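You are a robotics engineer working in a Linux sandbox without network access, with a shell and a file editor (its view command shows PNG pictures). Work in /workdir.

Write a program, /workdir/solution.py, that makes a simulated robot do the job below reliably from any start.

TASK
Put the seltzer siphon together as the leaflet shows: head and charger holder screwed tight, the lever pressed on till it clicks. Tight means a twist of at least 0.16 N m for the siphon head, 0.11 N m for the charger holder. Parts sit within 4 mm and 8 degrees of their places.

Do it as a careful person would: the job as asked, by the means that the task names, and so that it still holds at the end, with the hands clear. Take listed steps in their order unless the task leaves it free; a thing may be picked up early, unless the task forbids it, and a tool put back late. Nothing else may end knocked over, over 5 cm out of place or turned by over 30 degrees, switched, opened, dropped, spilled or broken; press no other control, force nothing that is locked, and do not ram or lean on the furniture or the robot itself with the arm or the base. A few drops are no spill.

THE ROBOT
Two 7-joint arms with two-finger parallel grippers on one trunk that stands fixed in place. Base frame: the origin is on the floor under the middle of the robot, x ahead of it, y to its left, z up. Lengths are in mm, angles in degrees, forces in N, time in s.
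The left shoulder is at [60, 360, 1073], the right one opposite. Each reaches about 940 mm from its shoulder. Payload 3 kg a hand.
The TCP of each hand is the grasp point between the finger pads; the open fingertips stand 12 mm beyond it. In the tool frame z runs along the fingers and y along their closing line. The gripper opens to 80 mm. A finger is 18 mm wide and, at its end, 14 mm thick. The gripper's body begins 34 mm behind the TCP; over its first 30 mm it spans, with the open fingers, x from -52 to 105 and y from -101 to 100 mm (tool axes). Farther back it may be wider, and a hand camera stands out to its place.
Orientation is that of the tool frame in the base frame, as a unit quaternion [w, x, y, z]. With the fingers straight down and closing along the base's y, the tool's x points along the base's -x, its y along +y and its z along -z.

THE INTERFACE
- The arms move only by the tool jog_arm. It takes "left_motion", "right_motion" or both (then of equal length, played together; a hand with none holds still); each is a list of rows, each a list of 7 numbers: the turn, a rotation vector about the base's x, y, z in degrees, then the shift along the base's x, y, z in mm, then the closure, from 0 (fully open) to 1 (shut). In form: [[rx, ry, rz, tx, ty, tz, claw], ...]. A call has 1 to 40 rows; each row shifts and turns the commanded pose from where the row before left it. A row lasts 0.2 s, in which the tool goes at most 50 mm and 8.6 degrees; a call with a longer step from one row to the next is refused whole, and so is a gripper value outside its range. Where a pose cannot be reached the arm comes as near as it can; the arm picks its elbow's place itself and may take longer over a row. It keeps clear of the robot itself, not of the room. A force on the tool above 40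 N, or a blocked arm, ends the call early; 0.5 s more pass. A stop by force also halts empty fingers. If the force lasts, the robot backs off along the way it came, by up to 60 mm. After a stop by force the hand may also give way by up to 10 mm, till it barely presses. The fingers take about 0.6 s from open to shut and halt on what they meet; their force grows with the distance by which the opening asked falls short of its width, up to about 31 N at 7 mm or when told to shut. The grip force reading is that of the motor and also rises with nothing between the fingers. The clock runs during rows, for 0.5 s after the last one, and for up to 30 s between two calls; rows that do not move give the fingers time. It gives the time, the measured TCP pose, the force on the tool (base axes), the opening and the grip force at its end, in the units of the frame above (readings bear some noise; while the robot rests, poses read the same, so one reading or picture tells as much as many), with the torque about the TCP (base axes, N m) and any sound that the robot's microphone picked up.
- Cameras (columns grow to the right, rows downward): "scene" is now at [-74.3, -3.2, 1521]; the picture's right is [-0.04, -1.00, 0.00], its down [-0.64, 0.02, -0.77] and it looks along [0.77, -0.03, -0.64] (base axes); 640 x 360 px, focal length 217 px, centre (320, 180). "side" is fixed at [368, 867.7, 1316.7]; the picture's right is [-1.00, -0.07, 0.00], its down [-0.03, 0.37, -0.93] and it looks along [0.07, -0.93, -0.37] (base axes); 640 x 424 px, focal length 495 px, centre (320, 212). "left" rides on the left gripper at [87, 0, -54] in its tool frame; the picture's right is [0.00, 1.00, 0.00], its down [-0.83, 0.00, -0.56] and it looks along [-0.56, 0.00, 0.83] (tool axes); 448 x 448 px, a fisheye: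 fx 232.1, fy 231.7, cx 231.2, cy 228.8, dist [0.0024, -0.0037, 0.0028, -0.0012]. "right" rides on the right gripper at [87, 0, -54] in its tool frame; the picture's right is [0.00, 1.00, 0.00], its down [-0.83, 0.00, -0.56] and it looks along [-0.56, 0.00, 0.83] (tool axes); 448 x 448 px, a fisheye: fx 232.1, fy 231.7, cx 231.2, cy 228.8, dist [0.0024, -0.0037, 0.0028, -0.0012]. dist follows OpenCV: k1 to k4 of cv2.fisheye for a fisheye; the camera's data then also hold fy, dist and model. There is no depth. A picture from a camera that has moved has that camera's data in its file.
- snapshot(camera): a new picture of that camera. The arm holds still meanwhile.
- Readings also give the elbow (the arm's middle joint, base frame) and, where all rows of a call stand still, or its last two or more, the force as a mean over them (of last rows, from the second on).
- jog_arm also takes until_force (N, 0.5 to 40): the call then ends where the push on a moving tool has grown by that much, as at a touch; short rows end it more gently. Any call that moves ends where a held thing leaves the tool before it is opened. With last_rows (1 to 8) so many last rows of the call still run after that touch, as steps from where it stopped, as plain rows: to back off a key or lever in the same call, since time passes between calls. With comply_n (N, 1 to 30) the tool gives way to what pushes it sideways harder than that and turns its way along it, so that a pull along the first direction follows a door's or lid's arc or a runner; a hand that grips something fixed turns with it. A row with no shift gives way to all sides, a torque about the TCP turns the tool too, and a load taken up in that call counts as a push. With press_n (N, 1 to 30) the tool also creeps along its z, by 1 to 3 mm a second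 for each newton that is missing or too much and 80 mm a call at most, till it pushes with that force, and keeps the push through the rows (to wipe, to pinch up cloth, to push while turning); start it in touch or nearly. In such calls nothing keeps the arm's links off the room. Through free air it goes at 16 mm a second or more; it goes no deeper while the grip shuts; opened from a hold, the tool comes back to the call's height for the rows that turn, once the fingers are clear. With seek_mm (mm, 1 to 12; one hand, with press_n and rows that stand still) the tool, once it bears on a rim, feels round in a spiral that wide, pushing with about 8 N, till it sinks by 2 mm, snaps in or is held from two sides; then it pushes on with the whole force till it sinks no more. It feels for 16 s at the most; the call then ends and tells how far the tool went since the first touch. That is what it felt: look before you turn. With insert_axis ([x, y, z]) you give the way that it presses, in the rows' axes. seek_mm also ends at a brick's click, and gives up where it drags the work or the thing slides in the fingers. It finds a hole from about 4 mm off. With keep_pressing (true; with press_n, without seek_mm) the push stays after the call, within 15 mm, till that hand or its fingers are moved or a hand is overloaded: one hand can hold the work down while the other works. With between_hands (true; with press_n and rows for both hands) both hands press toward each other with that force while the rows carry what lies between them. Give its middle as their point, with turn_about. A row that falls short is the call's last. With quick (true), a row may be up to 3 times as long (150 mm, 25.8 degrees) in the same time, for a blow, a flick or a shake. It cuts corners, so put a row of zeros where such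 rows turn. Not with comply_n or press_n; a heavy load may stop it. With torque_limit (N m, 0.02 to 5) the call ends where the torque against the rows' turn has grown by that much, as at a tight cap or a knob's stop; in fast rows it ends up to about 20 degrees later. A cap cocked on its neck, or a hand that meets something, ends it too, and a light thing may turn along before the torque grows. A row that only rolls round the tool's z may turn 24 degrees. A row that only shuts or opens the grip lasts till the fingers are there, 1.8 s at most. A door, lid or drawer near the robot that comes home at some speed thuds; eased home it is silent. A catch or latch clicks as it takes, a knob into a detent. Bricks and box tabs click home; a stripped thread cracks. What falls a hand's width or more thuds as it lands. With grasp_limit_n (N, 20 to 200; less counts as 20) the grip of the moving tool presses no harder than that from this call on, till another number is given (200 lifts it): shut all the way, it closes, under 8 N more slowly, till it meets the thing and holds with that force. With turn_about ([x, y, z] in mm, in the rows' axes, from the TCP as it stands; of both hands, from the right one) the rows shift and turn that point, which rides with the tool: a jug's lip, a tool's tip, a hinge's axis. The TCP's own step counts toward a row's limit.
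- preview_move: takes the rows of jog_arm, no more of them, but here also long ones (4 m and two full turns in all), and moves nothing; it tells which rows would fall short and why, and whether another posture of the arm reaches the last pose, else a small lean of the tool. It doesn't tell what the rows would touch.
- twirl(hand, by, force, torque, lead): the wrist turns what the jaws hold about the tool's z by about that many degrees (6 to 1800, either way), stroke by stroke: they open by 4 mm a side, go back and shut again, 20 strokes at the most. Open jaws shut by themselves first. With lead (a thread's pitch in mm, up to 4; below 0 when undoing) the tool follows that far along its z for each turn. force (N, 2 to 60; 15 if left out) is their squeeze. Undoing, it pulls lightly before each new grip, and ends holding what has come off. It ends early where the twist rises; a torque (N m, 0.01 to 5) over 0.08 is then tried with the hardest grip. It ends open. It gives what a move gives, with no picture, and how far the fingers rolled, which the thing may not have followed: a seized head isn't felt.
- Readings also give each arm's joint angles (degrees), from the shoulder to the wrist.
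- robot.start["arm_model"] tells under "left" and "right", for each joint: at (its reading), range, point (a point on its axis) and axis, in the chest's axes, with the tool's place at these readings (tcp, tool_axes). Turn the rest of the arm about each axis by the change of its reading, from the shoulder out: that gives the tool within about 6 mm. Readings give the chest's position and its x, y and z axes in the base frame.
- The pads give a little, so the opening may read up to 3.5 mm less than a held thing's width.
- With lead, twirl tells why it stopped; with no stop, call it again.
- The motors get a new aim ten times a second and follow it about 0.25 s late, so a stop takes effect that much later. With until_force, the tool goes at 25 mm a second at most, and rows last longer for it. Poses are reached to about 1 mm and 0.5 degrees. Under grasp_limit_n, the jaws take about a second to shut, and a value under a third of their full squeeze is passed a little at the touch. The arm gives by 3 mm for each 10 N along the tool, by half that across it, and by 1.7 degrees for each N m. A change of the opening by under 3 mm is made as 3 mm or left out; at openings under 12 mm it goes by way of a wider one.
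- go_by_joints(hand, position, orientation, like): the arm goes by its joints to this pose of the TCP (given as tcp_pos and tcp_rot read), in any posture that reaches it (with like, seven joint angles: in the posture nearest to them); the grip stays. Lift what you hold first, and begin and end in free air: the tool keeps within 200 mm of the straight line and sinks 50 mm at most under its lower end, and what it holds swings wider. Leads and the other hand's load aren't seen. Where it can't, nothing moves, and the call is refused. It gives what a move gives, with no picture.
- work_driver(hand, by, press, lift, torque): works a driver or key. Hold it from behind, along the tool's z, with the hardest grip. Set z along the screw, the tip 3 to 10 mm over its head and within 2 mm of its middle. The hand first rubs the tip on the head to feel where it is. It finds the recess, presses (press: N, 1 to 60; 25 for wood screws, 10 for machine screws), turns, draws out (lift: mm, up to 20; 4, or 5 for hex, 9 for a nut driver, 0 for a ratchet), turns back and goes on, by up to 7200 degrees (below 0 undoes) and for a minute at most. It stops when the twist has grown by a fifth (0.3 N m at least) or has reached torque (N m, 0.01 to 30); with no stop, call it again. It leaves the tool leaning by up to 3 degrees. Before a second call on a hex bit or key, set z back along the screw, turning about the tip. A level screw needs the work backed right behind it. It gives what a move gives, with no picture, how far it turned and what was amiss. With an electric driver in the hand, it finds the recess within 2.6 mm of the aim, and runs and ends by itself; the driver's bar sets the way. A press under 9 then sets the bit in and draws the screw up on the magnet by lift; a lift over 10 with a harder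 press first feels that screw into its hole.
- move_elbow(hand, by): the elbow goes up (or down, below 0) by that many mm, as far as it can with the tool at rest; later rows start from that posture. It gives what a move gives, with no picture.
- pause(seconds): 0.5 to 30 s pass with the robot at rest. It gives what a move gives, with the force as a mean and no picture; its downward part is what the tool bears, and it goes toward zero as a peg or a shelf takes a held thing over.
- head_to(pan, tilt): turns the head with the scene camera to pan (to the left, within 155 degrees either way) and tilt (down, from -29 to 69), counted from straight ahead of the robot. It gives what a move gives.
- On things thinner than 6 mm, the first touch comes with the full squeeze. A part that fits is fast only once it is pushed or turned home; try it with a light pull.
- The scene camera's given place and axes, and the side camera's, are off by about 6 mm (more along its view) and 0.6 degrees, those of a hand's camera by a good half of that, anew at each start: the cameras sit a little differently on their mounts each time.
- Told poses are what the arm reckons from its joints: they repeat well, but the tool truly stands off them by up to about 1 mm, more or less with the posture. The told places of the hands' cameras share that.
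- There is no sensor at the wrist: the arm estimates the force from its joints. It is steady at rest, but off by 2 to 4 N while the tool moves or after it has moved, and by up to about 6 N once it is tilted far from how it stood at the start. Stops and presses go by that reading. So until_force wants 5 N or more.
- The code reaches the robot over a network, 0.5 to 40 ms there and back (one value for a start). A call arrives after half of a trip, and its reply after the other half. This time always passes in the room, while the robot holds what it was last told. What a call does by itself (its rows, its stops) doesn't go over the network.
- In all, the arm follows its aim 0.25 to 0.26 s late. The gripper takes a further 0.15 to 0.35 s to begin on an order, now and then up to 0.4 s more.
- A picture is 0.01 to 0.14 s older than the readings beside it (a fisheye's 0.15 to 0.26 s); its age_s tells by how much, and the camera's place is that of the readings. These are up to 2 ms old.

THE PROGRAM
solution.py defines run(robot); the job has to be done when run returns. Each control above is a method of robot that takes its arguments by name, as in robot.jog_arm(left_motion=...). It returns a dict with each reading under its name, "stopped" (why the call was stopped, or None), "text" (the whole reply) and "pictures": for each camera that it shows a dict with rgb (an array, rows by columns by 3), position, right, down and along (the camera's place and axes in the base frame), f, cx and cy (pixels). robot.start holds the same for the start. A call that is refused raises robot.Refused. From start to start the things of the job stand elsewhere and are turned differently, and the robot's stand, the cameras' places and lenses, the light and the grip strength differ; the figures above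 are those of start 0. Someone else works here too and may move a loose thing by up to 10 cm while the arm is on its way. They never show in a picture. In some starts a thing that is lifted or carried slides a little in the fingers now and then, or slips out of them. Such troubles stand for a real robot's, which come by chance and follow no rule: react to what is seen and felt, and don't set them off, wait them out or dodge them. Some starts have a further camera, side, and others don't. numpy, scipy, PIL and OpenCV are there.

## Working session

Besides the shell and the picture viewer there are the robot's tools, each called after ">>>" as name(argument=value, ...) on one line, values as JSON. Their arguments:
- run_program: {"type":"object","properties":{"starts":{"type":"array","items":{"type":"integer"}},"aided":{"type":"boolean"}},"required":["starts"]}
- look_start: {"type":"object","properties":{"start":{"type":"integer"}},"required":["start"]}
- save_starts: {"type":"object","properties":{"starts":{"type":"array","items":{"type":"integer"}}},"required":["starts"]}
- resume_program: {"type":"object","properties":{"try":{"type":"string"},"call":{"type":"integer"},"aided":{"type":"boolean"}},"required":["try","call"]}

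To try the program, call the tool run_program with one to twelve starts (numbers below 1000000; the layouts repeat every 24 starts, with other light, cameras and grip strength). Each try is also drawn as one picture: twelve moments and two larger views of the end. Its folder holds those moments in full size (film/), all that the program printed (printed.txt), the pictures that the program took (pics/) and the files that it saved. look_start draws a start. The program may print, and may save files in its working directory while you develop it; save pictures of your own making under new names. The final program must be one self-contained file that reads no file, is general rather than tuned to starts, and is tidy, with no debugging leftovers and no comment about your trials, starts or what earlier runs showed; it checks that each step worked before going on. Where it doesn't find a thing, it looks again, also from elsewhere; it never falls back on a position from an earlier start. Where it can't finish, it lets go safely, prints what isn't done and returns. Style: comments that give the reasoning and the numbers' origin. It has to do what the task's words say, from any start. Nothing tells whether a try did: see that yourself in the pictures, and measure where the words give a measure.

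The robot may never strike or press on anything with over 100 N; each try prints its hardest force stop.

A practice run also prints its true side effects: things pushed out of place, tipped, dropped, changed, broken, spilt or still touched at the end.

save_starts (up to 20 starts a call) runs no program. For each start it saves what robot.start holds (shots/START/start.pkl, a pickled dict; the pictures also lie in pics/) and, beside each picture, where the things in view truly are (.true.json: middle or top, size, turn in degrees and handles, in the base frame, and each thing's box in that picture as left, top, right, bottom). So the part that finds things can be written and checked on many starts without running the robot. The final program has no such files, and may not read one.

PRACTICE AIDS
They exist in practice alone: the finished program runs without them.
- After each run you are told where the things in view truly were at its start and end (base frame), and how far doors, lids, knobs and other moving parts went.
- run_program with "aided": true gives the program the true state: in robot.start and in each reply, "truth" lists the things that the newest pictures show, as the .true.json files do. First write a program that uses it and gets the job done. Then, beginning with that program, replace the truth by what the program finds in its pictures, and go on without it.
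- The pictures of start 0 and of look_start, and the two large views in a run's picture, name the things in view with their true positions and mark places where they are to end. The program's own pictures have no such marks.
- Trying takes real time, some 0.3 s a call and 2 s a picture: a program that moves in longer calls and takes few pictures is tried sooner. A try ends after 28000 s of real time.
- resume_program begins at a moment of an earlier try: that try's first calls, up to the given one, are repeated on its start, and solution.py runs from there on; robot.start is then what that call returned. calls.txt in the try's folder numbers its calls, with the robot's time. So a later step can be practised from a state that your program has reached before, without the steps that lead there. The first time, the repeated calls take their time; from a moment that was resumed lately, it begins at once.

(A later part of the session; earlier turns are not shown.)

>>> run_program(starts=[192,193,196,199,200,203,180,186,188,190,181,197], aided=true)

```text
start 192: the program ran to its end; ended at 989 s after 483 calls; force stops 0; side effects: none; picture: runs/061_start192/film.png
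truly, at the start (base frame, mm): siphon body middle [806.0, -127.0, 819.0], turned 88.0 degrees; neck sleeve middle [830.0, 164.0, 779.0], turned -88.0 degrees; red seal middle [718.0, -38.0, 752.0], turned -102.0 degrees; riser tube middle [831.0, 109.0, 825.0], turned -88.0 degrees; soda charger middle [701.0, 162.0, 762.0], turned -98.0 degrees; siphon head middle [845.0, -272.0, 762.0], turned 6.0 degrees; siphon lever middle [708.0, -306.0, 738.0], turned -167.0 degrees; charger holder middle [841.0, -32.0, 746.0], turned 176.0 degrees; gold-rimmed coupe middle [785.0, 305.0, 774.0], turned -90.0 degrees; gold-rimmed coupe middle [685.0, 400.0, 774.0], turned -90.0 degrees; drying block middle [831.0, 109.0, 750.0], turned -88.0 degrees; gold-rimmed coupe middle [785.0, 400.0, 774.0], turned -90.0 degrees; drying peg middle [718.0, -38.0, 743.0], turned -102.0 degrees; gold-rimmed coupe middle [685.0, 495.0, 774.0], turned -90.0 degrees
truly, at the end (base frame, mm): siphon body middle [686.0, 62.0, 819.0], turned 133.0 degrees; neck sleeve middle [686.0, 63.0, 882.0], turned 178.0 degrees; red seal middle [685.0, 63.0, 914.0], turned -107.0 degrees; riser tube middle [685.0, 62.0, 846.0], turned -108.0 degrees; soda charger middle [678.0, 101.0, 950.0], turned -87.0 degrees; siphon head middle [702.0, 79.0, 928.0], turned 12.0 degrees; siphon lever middle [665.0, 58.0, 959.0], turned 12.0 degrees; charger holder middle [678.0, 101.0, 962.0], turned -95.0 degrees; gold-rimmed coupe middle [685.0, 400.0, 774.0], turned -90.0 degrees; gold-rimmed coupe middle [685.0, 495.0, 774.0], turned -90.0 degrees; gold-rimmed coupe middle [785.0, 400.0, 774.0], turned -90.0 degrees; gold-rimmed coupe middle [785.0, 305.0, 774.0], turned -90.0 degrees; gold-rimmed coupe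 middle [785.0, 495.0, 774.0], turned -90.0 degrees
sleeve: the sleeve isn't where it was
sleeve: the sleeve isn't where it was
The head is tight: 0.57 N m after 724 degrees.
holder: the hand met something on its way to the holder
holder: the hand met something on its way to the holder
The holder is tight: 0.30 N m after 737 degrees.
The siphon is put together.

start 193: the program ran to its end; ended at 718 s after 368 calls; force stops 0; side effects: none; picture: runs/061_start193/film.png
truly, at the start (base frame, mm): siphon body middle [680.0, 179.0, 819.0], turned -62.0 degrees; neck sleeve middle [824.0, 194.0, 779.0], turned -81.0 degrees; red seal middle [607.0, 28.0, 752.0], turned -105.0 degrees; riser tube middle [832.0, 139.0, 825.0], turned -81.0 degrees; soda charger middle [782.0, -88.0, 762.0], turned -5.0 degrees; siphon head middle [728.0, -274.0, 762.0], turned 157.0 degrees; siphon lever middle [875.0, -193.0, 738.0], turned -82.0 degrees; charger holder middle [777.0, -379.0, 746.0], turned -56.0 degrees; gold-rimmed coupe middle [635.0, 450.0, 774.0], turned -90.0 degrees; gold-rimmed coupe middle [735.0, 355.0, 774.0], turned -90.0 degrees; gold-rimmed coupe middle [735.0, 450.0, 774.0], turned -90.0 degrees; gold-rimmed coupe middle [635.0, 545.0, 774.0], turned -90.0 degrees; drying peg middle [607.0, 28.0, 743.0], turned -105.0 degrees; gold-rimmed coupe middle [735.0, 545.0, 774.0], turned -90.0 degrees
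truly, at the end (base frame, mm): siphon body middle [697.0, -2.0, 819.0], turned -74.0 degrees; neck sleeve middle [697.0, -1.0, 882.0], turned -80.0 degrees; red seal middle [697.0, -1.0, 914.0], turned -112.0 degrees; riser tube middle [697.0, -1.0, 846.0], turned -76.0 degrees; soda charger middle [661.0, -16.0, 950.0], turned -26.0 degrees; siphon head middle [677.0, 11.0, 928.0], turned 112.0 degrees; siphon lever middle [706.0, -21.0, 959.0], turned 113.0 degrees; charger holder middle [661.0, -16.0, 962.0], turned -127.0 degrees; gold-rimmed coupe middle [635.0, 450.0, 774.0], turned -90.0 degrees; gold-rimmed coupe middle [635.0, 545.0, 774.0], turned -90.0 degrees; gold-rimmed coupe middle [735.0, 355.0, 774.0], turned -90.0 degrees; gold-rimmed coupe middle [735.0, 450.0, 774.0], turned -90.0 degrees; gold-rimmed coupe middle [735.0, 545.0, 774.0], turned -90.0 degrees; dark shelf ring middle [660.0, -600.0, 747.0], turned -90.0 degrees; shelf rest middle [660.0, -600.0, 736.0], turned -90.0 degrees
The head is tight: 0.41 N m after 732 degrees.
The holder is tight: 0.53 N m after 737 degrees.
The siphon is put together.

start 196: the program ran to its end; ended at 778 s after 383 calls; force stops 0; side effects: none; picture: runs/061_start196/film.png
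truly, at the start (base frame, mm): siphon body middle [752.0, -95.0, 819.0], turned 120.0 degrees; neck sleeve middle [854.0, 127.0, 779.0], turned -106.0 degrees; red seal middle [646.0, 36.0, 752.0], turned -121.0 degrees; riser tube middle [839.0, 74.0, 825.0], turned -106.0 degrees; soda charger middle [580.0, -49.0, 762.0], turned 50.0 degrees; siphon head middle [779.0, -313.0, 762.0], turned -134.0 degrees; siphon lever middle [600.0, -270.0, 738.0], turned 10.0 degrees; charger holder middle [601.0, -121.0, 746.0], turned -49.0 degrees; gold-rimmed coupe middle [735.0, 305.0, 774.0], turned -90.0 degrees; gold-rimmed coupe middle [635.0, 400.0, 774.0], turned -90.0 degrees; gold-rimmed coupe middle [735.0, 400.0, 774.0], turned -90.0 degrees; drying peg middle [646.0, 36.0, 743.0], turned -121.0 degrees; gold-rimmed coupe middle [635.0, 495.0, 774.0], turned -90.0 degrees; gold-rimmed coupe middle [835.0, 400.0, 774.0], turned -90.0 degrees; drying block middle [839.0, 74.0, 750.0], turned -106.0 degrees; gold-rimmed coupe middle [735.0, 495.0, 774.0], turned -90.0 degrees
truly, at the end (base frame, mm): siphon body middle [698.0, -37.0, 819.0], turned 163.0 degrees; riser tube middle [699.0, -39.0, 846.0], turned -88.0 degrees; siphon head middle [704.0, -59.0, 928.0], turned -109.0 degrees; siphon lever middle [704.0, -16.0, 959.0], turned -107.0 degrees; charger holder middle [735.0, -49.0, 962.0], turned 143.0 degrees; gold-rimmed coupe middle [635.0, 400.0, 774.0], turned -90.0 degrees; gold-rimmed coupe middle [635.0, 495.0, 774.0], turned -90.0 degrees; gold-rimmed coupe middle [735.0, 400.0, 774.0], turned -90.0 degrees; gold-rimmed coupe middle [735.0, 495.0, 774.0], turned -90.0 degrees; gold-rimmed coupe middle [735.0, 305.0, 774.0], turned -90.0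 degrees
head: the right hand didn't arrive: stopped in row 4 (right hand): the held thing left the tool; the commanded pose is now the measured one
The head is tight: 0.55 N m after 718 degrees.
The holder is tight: 0.41 N m after 727 degrees.
The siphon is put together.

start 199: the program ran to its end; ended at 782 s after 402 calls; force stops 0; side effects: none; picture: runs/061_start199/film.png
truly, at the start (base frame, mm): siphon body middle [720.0, -72.0, 819.0], turned -124.0 degrees; neck sleeve middle [799.0, 183.0, 779.0], turned -53.0 degrees; red seal middle [644.0, 92.0, 752.0], turned -108.0 degrees; riser tube middle [833.0, 139.0, 825.0], turned -53.0 degrees; soda charger middle [620.0, 12.0, 762.0], turned -113.0 degrees; siphon head middle [736.0, -220.0, 762.0], turned -149.0 degrees; siphon lever middle [726.0, -395.0, 738.0], turned 42.0 degrees; charger holder middle [852.0, -247.0, 746.0], turned 51.0 degrees; drying peg middle [644.0, 92.0, 743.0], turned -108.0 degrees
truly, at the end (base frame, mm): siphon body middle [716.0, 1.0, 819.0], turned -79.0 degrees; neck sleeve middle [716.0, 1.0, 882.0], turned -40.0 degrees; red seal middle [717.0, 1.0, 914.0], turned -99.0 degrees; riser tube middle [717.0, 1.0, 846.0], turned -45.0 degrees; soda charger middle [744.0, -27.0, 950.0], turned -104.0 degrees; siphon head middle [712.0, -23.0, 928.0], turned -135.0 degrees; siphon lever middle [731.0, 16.0, 959.0], turned -134.0 degrees; charger holder middle [744.0, -27.0, 962.0], turned 60.0 degrees; gold-rimmed coupe middle [635.0, 450.0, 774.0], turned -90.0 degrees; gold-rimmed coupe middle [635.0, 545.0, 774.0], turned -90.0 degrees; gold-rimmed coupe middle [735.0, 355.0, 774.0], turned -90.0 degrees; gold-rimmed coupe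 middle [735.0, 450.0, 774.0], turned -90.0 degrees; gold-rimmed coupe middle [735.0, 545.0, 774.0], turned -90.0 degrees; dark shelf ring middle [660.0, -600.0, 747.0], turned -90.0 degrees; shelf rest middle [660.0, -600.0, 736.0], turned -90.0 degrees
The head is tight: 0.45 N m after 721 degrees.
holder: the holder isn't where it was
The holder is tight: 0.40 N m after 727 degrees.
The siphon is put together.

start 200: the program ran to its end; ended at 749 s after 374 calls; force stops 0; side effects: none; picture: runs/061_start200/film.png
truly, at the start (base frame, mm): siphon body middle [649.0, -304.0, 819.0], turned 19.0 degrees; neck sleeve middle [768.0, 67.0, 779.0], turned -67.0 degrees; red seal middle [682.0, 49.0, 752.0], turned -84.0 degrees; riser tube middle [790.0, 17.0, 825.0], turned -67.0 degrees; soda charger middle [828.0, 151.0, 762.0], turned -146.0 degrees; siphon head middle [796.0, -277.0, 762.0], turned 94.0 degrees; siphon lever middle [685.0, -161.0, 738.0], turned 66.0 degrees; charger holder middle [776.0, -113.0, 746.0], turned 11.0 degrees; gold-rimmed coupe middle [735.0, 355.0, 774.0], turned -90.0 degrees; drying peg middle [682.0, 49.0, 743.0], turned -84.0 degrees; drying block middle [790.0, 17.0, 750.0], turned -67.0 degrees; gold-rimmed coupe middle [635.0, 450.0, 774.0], turned -90.0 degrees; gold-rimmed coupe middle [735.0, 450.0, 774.0], turned -90.0 degrees; gold-rimmed coupe middle [835.0, 450.0, 774.0], turned -90.0 degrees
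truly, at the end (base frame, mm): siphon body middle [678.0, -37.0, 819.0], turned 49.0 degrees; neck sleeve middle [678.0, -37.0, 882.0], turned -132.0 degrees; red seal middle [677.0, -37.0, 914.0], turned -102.0 degrees; riser tube middle [678.0, -38.0, 846.0], turned -80.0 degrees; soda charger middle [639.0, -32.0, 950.0], turned -117.0 degrees; siphon head middle [667.0, -16.0, 928.0], turned 82.0 degrees; siphon lever middle [675.0, -58.0, 959.0], turned 82.0 degrees; charger holder middle [639.0, -32.0, 962.0], turned 171.0 degrees; gold-rimmed coupe middle [635.0, 450.0, 774.0], turned -90.0 degrees; gold-rimmed coupe middle [635.0, 545.0, 774.0], turned -90.0 degrees; gold-rimmed coupe middle [735.0, 355.0, 774.0], turned -90.0 degrees; gold-rimmed coupe middle [735.0, 450.0, 774.0], turned -90.0 degrees; gold-rimmed coupe middle [735.0, 545.0, 774.0], turned -90.0 degrees; dark shelf ring middle [660.0, -600.0, 747.0], turned -90.0 degrees; shelf rest middle [660.0, -600.0, 736.0], turned -90.0 degrees
The head is tight: 0.45 N m after 724 degrees.
The holder is tight: 0.32 N m after 725 degrees.
The siphon is put together.

start 203: the program ran to its end; ended at 1078 s after 531 calls; force stops 0; side effects: none; picture: runs/061_start203/film.png
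truly, at the start (base frame, mm): siphon body middle [773.0, -188.0, 819.0], turned -16.0 degrees; neck sleeve middle [771.0, 63.0, 779.0], turned -87.0 degrees; red seal middle [631.0, -161.0, 752.0], turned -117.0 degrees; riser tube middle [774.0, 8.0, 825.0], turned -87.0 degrees; soda charger middle [830.0, -269.0, 762.0], turned -20.0 degrees; siphon head middle [709.0, -462.0, 762.0], turned -144.0 degrees; siphon lever middle [630.0, -330.0, 738.0], turned -164.0 degrees; charger holder middle [725.0, -305.0, 746.0], turned 148.0 degrees; drying block middle [774.0, 8.0, 750.0], turned -87.0 degrees; gold-rimmed coupe middle [735.0, 255.0, 774.0], turned -90.0 degrees; drying peg middle [631.0, -161.0, 743.0], turned -117.0 degrees; gold-rimmed coupe middle [735.0, 350.0, 774.0], turned -90.0 degrees; gold-rimmed coupe middle [635.0, 350.0, 774.0], turned -90.0 degrees; gold-rimmed coupe middle [835.0, 350.0, 774.0], turned -90.0 degrees
truly, at the end (base frame, mm): siphon body middle [656.0, -23.0, 819.0], turned 29.0 degrees; neck sleeve middle [656.0, -23.0, 882.0], turned -120.0 degrees; riser tube middle [655.0, -23.0, 846.0], turned -81.0 degrees; soda charger middle [693.0, -10.0, 950.0], turned -14.0 degrees; siphon head middle [675.0, -36.0, 928.0], turned -71.0 degrees; siphon lever middle [649.0, -3.0, 959.0], turned -70.0 degrees; charger holder middle [693.0, -10.0, 962.0], turned -132.0 degrees; gold-rimmed coupe middle [635.0, 445.0, 774.0], turned -90.0 degrees; gold-rimmed coupe middle [635.0, 350.0, 774.0], turned -90.0 degrees; gold-rimmed coupe middle [735.0, 445.0, 774.0], turned -90.0 degrees; gold-rimmed coupe middle [735.0, 350.0, 774.0], turned -90.0 degrees; gold-rimmed coupe middle [735.0, 255.0, 774.0], turned -90.0 degrees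; drying peg middle [631.0, -161.0, 743.0], turned -117.0 degrees
sleeve: the part has slipped out of the fingers
sleeve: the sleeve doesn't sit in its place
The head is tight: 0.34 N m after 727 degrees.
lever: the right hand didn't arrive: stopped in row 13 (right hand): the held thing left the tool; the commanded pose is now the measured one
lever: the right hand didn't arrive: stopped in row 5 (right hand): the held thing left the tool; the commanded pose is now the measured one
The holder is tight: 0.29 N m after 737 degrees.
The siphon is put together.

start 180: the program ran to its end; ended at 720 s after 394 calls; force stops 0; side effects: none; picture: runs/061_start180/film.png
truly, at the start (base frame, mm): siphon body middle [633.0, -67.0, 819.0], turned 149.0 degrees; neck sleeve middle [844.0, 221.0, 779.0], turned -69.0 degrees; red seal middle [765.0, 150.0, 752.0], turned -111.0 degrees; riser tube middle [864.0, 170.0, 825.0], turned -69.0 degrees; soda charger middle [612.0, 60.0, 762.0], turned 4.0 degrees; siphon head middle [747.0, -119.0, 762.0], turned -6.0 degrees; siphon lever middle [649.0, -197.0, 738.0], turned -134.0 degrees; charger holder middle [794.0, -255.0, 746.0], turned 88.0 degrees; dark shelf ring middle [660.0, -500.0, 747.0], turned -90.0 degrees; shelf rest middle [660.0, -500.0, 736.0], turned -90.0 degrees; gold-rimmed coupe middle [735.0, 455.0, 774.0], turned -90.0 degrees
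truly, at the end (base frame, mm): siphon body middle [698.0, -1.0, 819.0], turned 141.0 degrees; neck sleeve middle [697.0, -1.0, 882.0], turned -91.0 degrees; red seal middle [698.0, -1.0, 914.0], turned -104.0 degrees; riser tube middle [699.0, -1.0, 846.0], turned -81.0 degrees; soda charger middle [730.0, 22.0, 950.0], turned 20.0 degrees; siphon head middle [720.0, -9.0, 928.0], turned -54.0 degrees; siphon lever middle [686.0, 16.0, 959.0], turned -55.0 degrees; charger holder middle [730.0, 22.0, 962.0], turned -115.0 degrees; gold-rimmed coupe middle [635.0, 550.0, 774.0], turned -90.0 degrees; dark shelf ring middle [660.0, -500.0, 747.0], turned -90.0 degrees; gold-rimmed coupe middle [735.0, 455.0, 774.0], turned -90.0 degrees; shelf rest middle [660.0, -500.0, 736.0], turned -90.0 degrees; gold-rimmed coupe middle [735.0, 550.0, 774.0], turned -90.0 degrees; gold-rimmed coupe middle [635.0, 645.0, 774.0], turned -90.0 degrees
The head is tight: 0.43 N m after 730 degrees.
lever: the part can't be made out in the fingers
The holder is tight: 0.47 N m after 725 degrees.
The siphon is put together.

start 186: the program ran to its end; ended at 686 s after 350 calls; force stops 0; side effects: none; picture: runs/061_start186/film.png
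truly, at the start (base frame, mm): siphon body middle [658.0, 66.0, 819.0], turned 74.0 degrees; neck sleeve middle [812.0, 189.0, 779.0], turned -80.0 degrees; red seal middle [739.0, 145.0, 752.0], turned -104.0 degrees; riser tube middle [822.0, 135.0, 825.0], turned -80.0 degrees; soda charger middle [775.0, 16.0, 762.0], turned -93.0 degrees; siphon head middle [697.0, -265.0, 762.0], turned 176.0 degrees; siphon lever middle [730.0, -132.0, 738.0], turned -171.0 degrees; charger holder middle [809.0, -61.0, 746.0], turned 70.0 degrees; gold-rimmed coupe middle [735.0, 455.0, 774.0], turned -90.0 degrees; drying peg middle [739.0, 145.0, 743.0], turned -104.0 degrees; gold-rimmed coupe middle [635.0, 550.0, 774.0], turned -90.0 degrees; drying block middle [822.0, 135.0, 750.0], turned -80.0 degrees
truly, at the end (base frame, mm): siphon body middle [620.0, 37.0, 819.0], turned 70.0 degrees; neck sleeve middle [620.0, 38.0, 882.0], turned -83.0 degrees; red seal middle [618.0, 37.0, 914.0], turned -91.0 degrees; riser tube middle [619.0, 38.0, 846.0], turned -100.0 degrees; soda charger middle [593.0, 9.0, 950.0], turned -133.0 degrees; siphon head middle [596.0, 40.0, 928.0], turned 137.0 degrees; siphon lever middle [635.0, 23.0, 959.0], turned 136.0 degrees; charger holder middle [593.0, 9.0, 962.0], turned -134.0 degrees; gold-rimmed coupe middle [635.0, 550.0, 774.0], turned -90.0 degrees; dark shelf ring middle [660.0, -500.0, 747.0], turned -90.0 degrees; gold-rimmed coupe middle [735.0, 455.0, 774.0], turned -90.0 degrees; shelf rest middle [660.0, -500.0, 736.0], turned -90.0 degrees; gold-rimmed coupe middle [735.0, 550.0, 774.0], turned -90.0 degrees; gold-rimmed coupe middle [635.0, 645.0, 774.0], turned -90.0 degrees
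The head is tight: 0.55 N m after 726 degrees.
The holder is tight: 0.37 N m after 722 degrees.
The siphon is put together.

start 188: the program ran to its end; ended at 779 s after 297 calls; force stops 0; side effects: none; picture: runs/061_start188/film.png
truly, at the start (base frame, mm): siphon body middle [655.0, 142.0, 819.0], turned 11.0 degrees; neck sleeve middle [811.0, 208.0, 779.0], turned -89.0 degrees; red seal middle [652.0, -35.0, 752.0], turned -119.0 degrees; riser tube middle [812.0, 153.0, 825.0], turned -89.0 degrees; soda charger middle [737.0, -158.0, 762.0], turned -101.0 degrees; siphon head middle [808.0, -130.0, 762.0], turned 91.0 degrees; siphon lever middle [746.0, -367.0, 738.0], turned -90.0 degrees; charger holder middle [840.0, -378.0, 746.0], turned -142.0 degrees; drying peg middle [652.0, -35.0, 743.0], turned -119.0 degrees
truly, at the end (base frame, mm): siphon body middle [713.0, -19.0, 761.0], turned 17.0 degrees; neck sleeve middle [811.0, 208.0, 779.0], turned -89.0 degrees; red seal middle [652.0, -35.0, 752.0], turned -119.0 degrees; riser tube middle [812.0, 153.0, 825.0], turned -89.0 degrees; soda charger middle [737.0, -158.0, 762.0], turned -101.0 degrees; siphon head middle [808.0, -130.0, 762.0], turned 91.0 degrees; siphon lever middle [746.0, -367.0, 738.0], turned -90.0 degrees; charger holder middle [840.0, -378.0, 746.0], turned -142.0 degrees; gold-rimmed coupe middle [635.0, 450.0, 774.0], turned -90.0 degrees; gold-rimmed coupe middle [635.0, 545.0, 774.0], turned -90.0 degrees; gold-rimmed coupe middle [735.0, 355.0, 774.0], turned -90.0 degrees; gold-rimmed coupe middle [735.0, 450.0, 774.0], turned -90.0 degrees; gold-rimmed coupe middle [735.0, 545.0, 774.0], turned -90.0 degrees; dark shelf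 ring middle [660.0, -600.0, 747.0], turned -90.0 degrees; shelf rest middle [660.0, -600.0, 736.0], turned -90.0 degrees
bottle: the left hand didn't arrive: stopped in row 8 (left hand): the held thing left the tool; the commanded pose is now the measured one
bottle: the part has slipped out of the fingers
bottle: the bottle isn't where it was
bottle: the bottle is nowhere to be seen
bottle: the bottle is nowhere to be seen
bottle: the bottle is nowhere to be seen
Not done: stand the body in the clear; put the sleeve in; lay the seal on; push the riser tube in; set the head on; screw the head tight; press the lever on; put the charger in; set the holder on; screw the holder tight; see that all sits in its place

start 190: the program ran to its end; ended at 694 s after 348 calls; force stops 0; side effects: none; picture: runs/061_start190/film.png
truly, at the start (base frame, mm): siphon body middle [636.0, -177.0, 819.0], turned -91.0 degrees; neck sleeve middle [861.0, 116.0, 779.0], turned -100.0 degrees; red seal middle [724.0, 14.0, 752.0], turned -126.0 degrees; riser tube middle [853.0, 62.0, 825.0], turned -100.0 degrees; soda charger middle [813.0, -175.0, 762.0], turned -127.0 degrees; siphon head middle [751.0, -265.0, 762.0], turned 143.0 degrees; siphon lever middle [729.0, -88.0, 738.0], turned 55.0 degrees; charger holder middle [623.0, -50.0, 746.0], turned 98.0 degrees
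truly, at the end (base frame, mm): siphon body middle [664.0, 100.0, 819.0], turned -91.0 degrees; neck sleeve middle [664.0, 100.0, 882.0], turned -101.0 degrees; red seal middle [664.0, 102.0, 914.0], turned 165.0 degrees; riser tube middle [664.0, 101.0, 846.0], turned -103.0 degrees; soda charger middle [636.0, 71.0, 950.0], turned -47.0 degrees; siphon head middle [640.0, 103.0, 928.0], turned 136.0 degrees; siphon lever middle [679.0, 85.0, 959.0], turned 136.0 degrees; charger holder middle [636.0, 71.0, 962.0], turned -116.0 degrees; gold-rimmed coupe middle [685.0, 400.0, 774.0], turned -90.0 degrees; gold-rimmed coupe middle [685.0, 495.0, 774.0], turned -90.0 degrees; gold-rimmed coupe middle [785.0, 400.0, 774.0], turned -90.0 degrees; gold-rimmed coupe middle [785.0, 495.0, 774.0], turned -90.0 degrees; gold-rimmed coupe middle [785.0, 305.0, 774.0], turned -90.0 degrees
The head is tight: 0.33 N m after 723 degrees.
The holder is tight: 0.37 N m after 733 degrees.
The siphon is put together.

start 181: the program ran to its end; ended at 732 s after 365 calls; force stops 0; side effects: none; picture: runs/061_start181/film.png
truly, at the start (base frame, mm): siphon body middle [807.0, -132.0, 819.0], turned 164.0 degrees; neck sleeve middle [772.0, 200.0, 779.0], turned -89.0 degrees; red seal middle [596.0, -9.0, 752.0], turned -90.0 degrees; riser tube middle [773.0, 145.0, 825.0], turned -89.0 degrees; soda charger middle [707.0, 149.0, 762.0], turned 46.0 degrees; siphon head middle [641.0, -222.0, 762.0], turned 84.0 degrees; siphon lever middle [776.0, -19.0, 738.0], turned 143.0 degrees; charger holder middle [770.0, -231.0, 746.0], turned 134.0 degrees; gold-rimmed coupe middle [735.0, 355.0, 774.0], turned -90.0 degrees; gold-rimmed coupe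 middle [635.0, 450.0, 774.0], turned -90.0 degrees; gold-rimmed coupe middle [735.0, 450.0, 774.0], turned -90.0 degrees; drying block middle [773.0, 145.0, 750.0], turned -89.0 degrees; gold-rimmed coupe middle [635.0, 545.0, 774.0], turned -90.0 degrees; gold-rimmed coupe middle [835.0, 450.0, 774.0], turned -90.0 degrees; gold-rimmed coupe middle [735.0, 545.0, 774.0], turned -90.0 degrees; drying peg middle [596.0, -9.0, 743.0], turned -90.0 degrees
truly, at the end (base frame, mm): siphon body middle [614.0, -142.0, 819.0], turned -161.0 degrees; neck sleeve middle [614.0, -141.0, 882.0], turned -101.0 degrees; red seal middle [614.0, -141.0, 914.0], turned -71.0 degrees; riser tube middle [614.0, -142.0, 847.0], turned -61.0 degrees; soda charger middle [602.0, -104.0, 950.0], turned 14.0 degrees; siphon head middle [628.0, -122.0, 928.0], turned 18.0 degrees; siphon lever middle [594.0, -148.0, 959.0], turned 18.0 degrees; charger holder middle [602.0, -104.0, 962.0], turned -91.0 degrees; gold-rimmed coupe middle [635.0, 450.0, 774.0], turned -90.0 degrees; gold-rimmed coupe middle [635.0, 545.0, 774.0], turned -90.0 degrees; gold-rimmed coupe middle [735.0, 355.0, 774.0], turned -90.0 degrees; gold-rimmed coupe middle [735.0, 450.0, 774.0], turned -90.0 degrees; gold-rimmed coupe middle [735.0, 545.0, 774.0], turned -90.0 degrees; dark shelf ring middle [660.0, -600.0, 747.0], turned -90.0 degrees; shelf rest middle [660.0, -600.0, 736.0], turned -90.0 degrees
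The head is tight: 0.47 N m after 726 degrees.
The holder is tight: 0.55 N m after 741 degrees.
The siphon is put together.

start 197: the program ran to its end; ended at 759 s after 400 calls; force stops 0; side effects: none; picture: runs/061_start197/film.png
truly, at the start (base frame, mm): siphon body middle [765.0, -4.0, 819.0], turned -49.0 degrees; neck sleeve middle [766.0, 212.0, 779.0], turned -67.0 degrees; red seal middle [662.0, 47.0, 752.0], turned -117.0 degrees; riser tube middle [788.0, 162.0, 825.0], turned -67.0 degrees; soda charger middle [823.0, -91.0, 762.0], turned -166.0 degrees; siphon head middle [651.0, -91.0, 762.0], turned -178.0 degrees; siphon lever middle [687.0, 147.0, 738.0], turned -61.0 degrees; charger holder middle [765.0, -147.0, 746.0], turned -75.0 degrees; drying peg middle [662.0, 47.0, 743.0], turned -117.0 degrees; gold-rimmed coupe middle [735.0, 405.0, 774.0], turned -90.0 degrees; drying block middle [788.0, 162.0, 750.0], turned -67.0 degrees; gold-rimmed coupe middle [635.0, 500.0, 774.0], turned -90.0 degrees
truly, at the end (base frame, mm): siphon body middle [595.0, -138.0, 819.0], turned -49.0 degrees; neck sleeve middle [596.0, -139.0, 882.0], turned -56.0 degrees; red seal middle [595.0, -137.0, 914.0], turned -119.0 degrees; riser tube middle [594.0, -137.0, 846.0], turned -29.0 degrees; siphon head middle [588.0, -161.0, 928.0], turned -143.0 degrees; siphon lever middle [612.0, -126.0, 959.0], turned -143.0 degrees; charger holder middle [619.0, -170.0, 962.0], turned -105.0 degrees; gold-rimmed coupe middle [635.0, 500.0, 774.0], turned -90.0 degrees; gold-rimmed coupe middle [735.0, 405.0, 774.0], turned -90.0 degrees; gold-rimmed coupe middle [635.0, 595.0, 774.0], turned -90.0 degrees; gold-rimmed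 coupe middle [735.0, 500.0, 774.0], turned -90.0 degrees; dark shelf ring middle [660.0, -550.0, 747.0], turned -90.0 degrees; shelf rest middle [660.0, -550.0, 736.0], turned -90.0 degrees; gold-rimmed coupe middle [735.0, 595.0, 774.0], turned -90.0 degrees
The head is tight: 0.47 N m after 718 degrees.
holder: the holder doesn't sit in its place
The holder is tight: 0.42 N m after 736 degrees.
The siphon is put together.
```

```bash
cd /workdir; ls; ls runs | tail -15; cat runs/061_start188/printed.txt | head -50; ls runs/061_start188; wc -l src/*.py
```

```text
__pycache__
dev
pics
runs
shots
solution.py
src
start0
059_start8
059_start9
060_start193
061_start180
061_start181
061_start186
061_start188
061_start190
061_start192
061_start193
061_start196
061_start197
061_start199
061_start200
061_start203
bottle: the left hand didn't arrive: stopped in row 8 (left hand): the held thing left the tool; the commanded pose is now the measured one
bottle: the part has slipped out of the fingers
bottle: the bottle isn't where it was
bottle: the bottle is nowhere to be seen
bottle: the bottle is nowhere to be seen
bottle: the bottle is nowhere to be seen
Not done: stand the body in the clear; put the sleeve in; lay the seal on; push the riser tube in; set the head on; screw the head tight; press the lever on; put the charger in; set the holder on; screw the holder tight; see that all sits in its place
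calls.txt
film
film.png
k001.pkl
k002.pkl
k003.pkl
k004.pkl
k005.pkl
k006.pkl
k007.pkl
k008.pkl
k009.pkl
k010.pkl
k011.pkl
k012.pkl
k013.pkl
k014.pkl
k015.pkl
k016.pkl
k017.pkl
k018.pkl
k019.pkl
k020.pkl
k021.pkl
k022.pkl
k023.pkl
k024.pkl
k025.pkl
k026.pkl
k027.pkl
k028.pkl
k029.pkl
k030.pkl
k031.pkl
k032.pkl
k033.pkl
k034.pkl
k035.pkl
k036.pkl
k037.pkl
k038.pkl
k039.pkl
k040.pkl
k041.pkl
k042.pkl
k043.pkl
k044.pkl
k045.pkl
k046.pkl
k047.pkl
k048.pkl
k049.pkl
k050.pkl
k051.pkl
k052.pkl
k053.pkl
k054.pkl
k055.pkl
k056.pkl
k057.pkl
k058.pkl
k059.pkl
k060.pkl
k061.pkl
k062.pkl
k063.pkl
k064.pkl
k065.pkl
k066.pkl
k067.pkl
k068.pkl
k069.pkl
k070.pkl
k071.pkl
k072.pkl
k073.pkl
k074.pkl
k075.pkl
k076.pkl
k077.pkl
k078.pkl
k079.pkl
k080.pkl
k081.pkl
k082.pkl
k083.pkl
k084.pkl
k085.pkl
k086.pkl
k087.pkl
k088.pkl
k089.pkl
k090.pkl
k091.pkl
k092.pkl
k093.pkl
k094.pkl
k095.pkl
k096.pkl
k097.pkl
k098.pkl
k099.pkl
k100.pkl
log.txt
pics
printed.txt
reads.txt
solution.py
   103 src/a_base.py
   176 src/b_shapes.py
   285 src/c_vision.py
   259 src/d_find.py
   368 src/e_arm.py
   259 src/f_bench.py
   865 src/g_job.py
  2315 total
```

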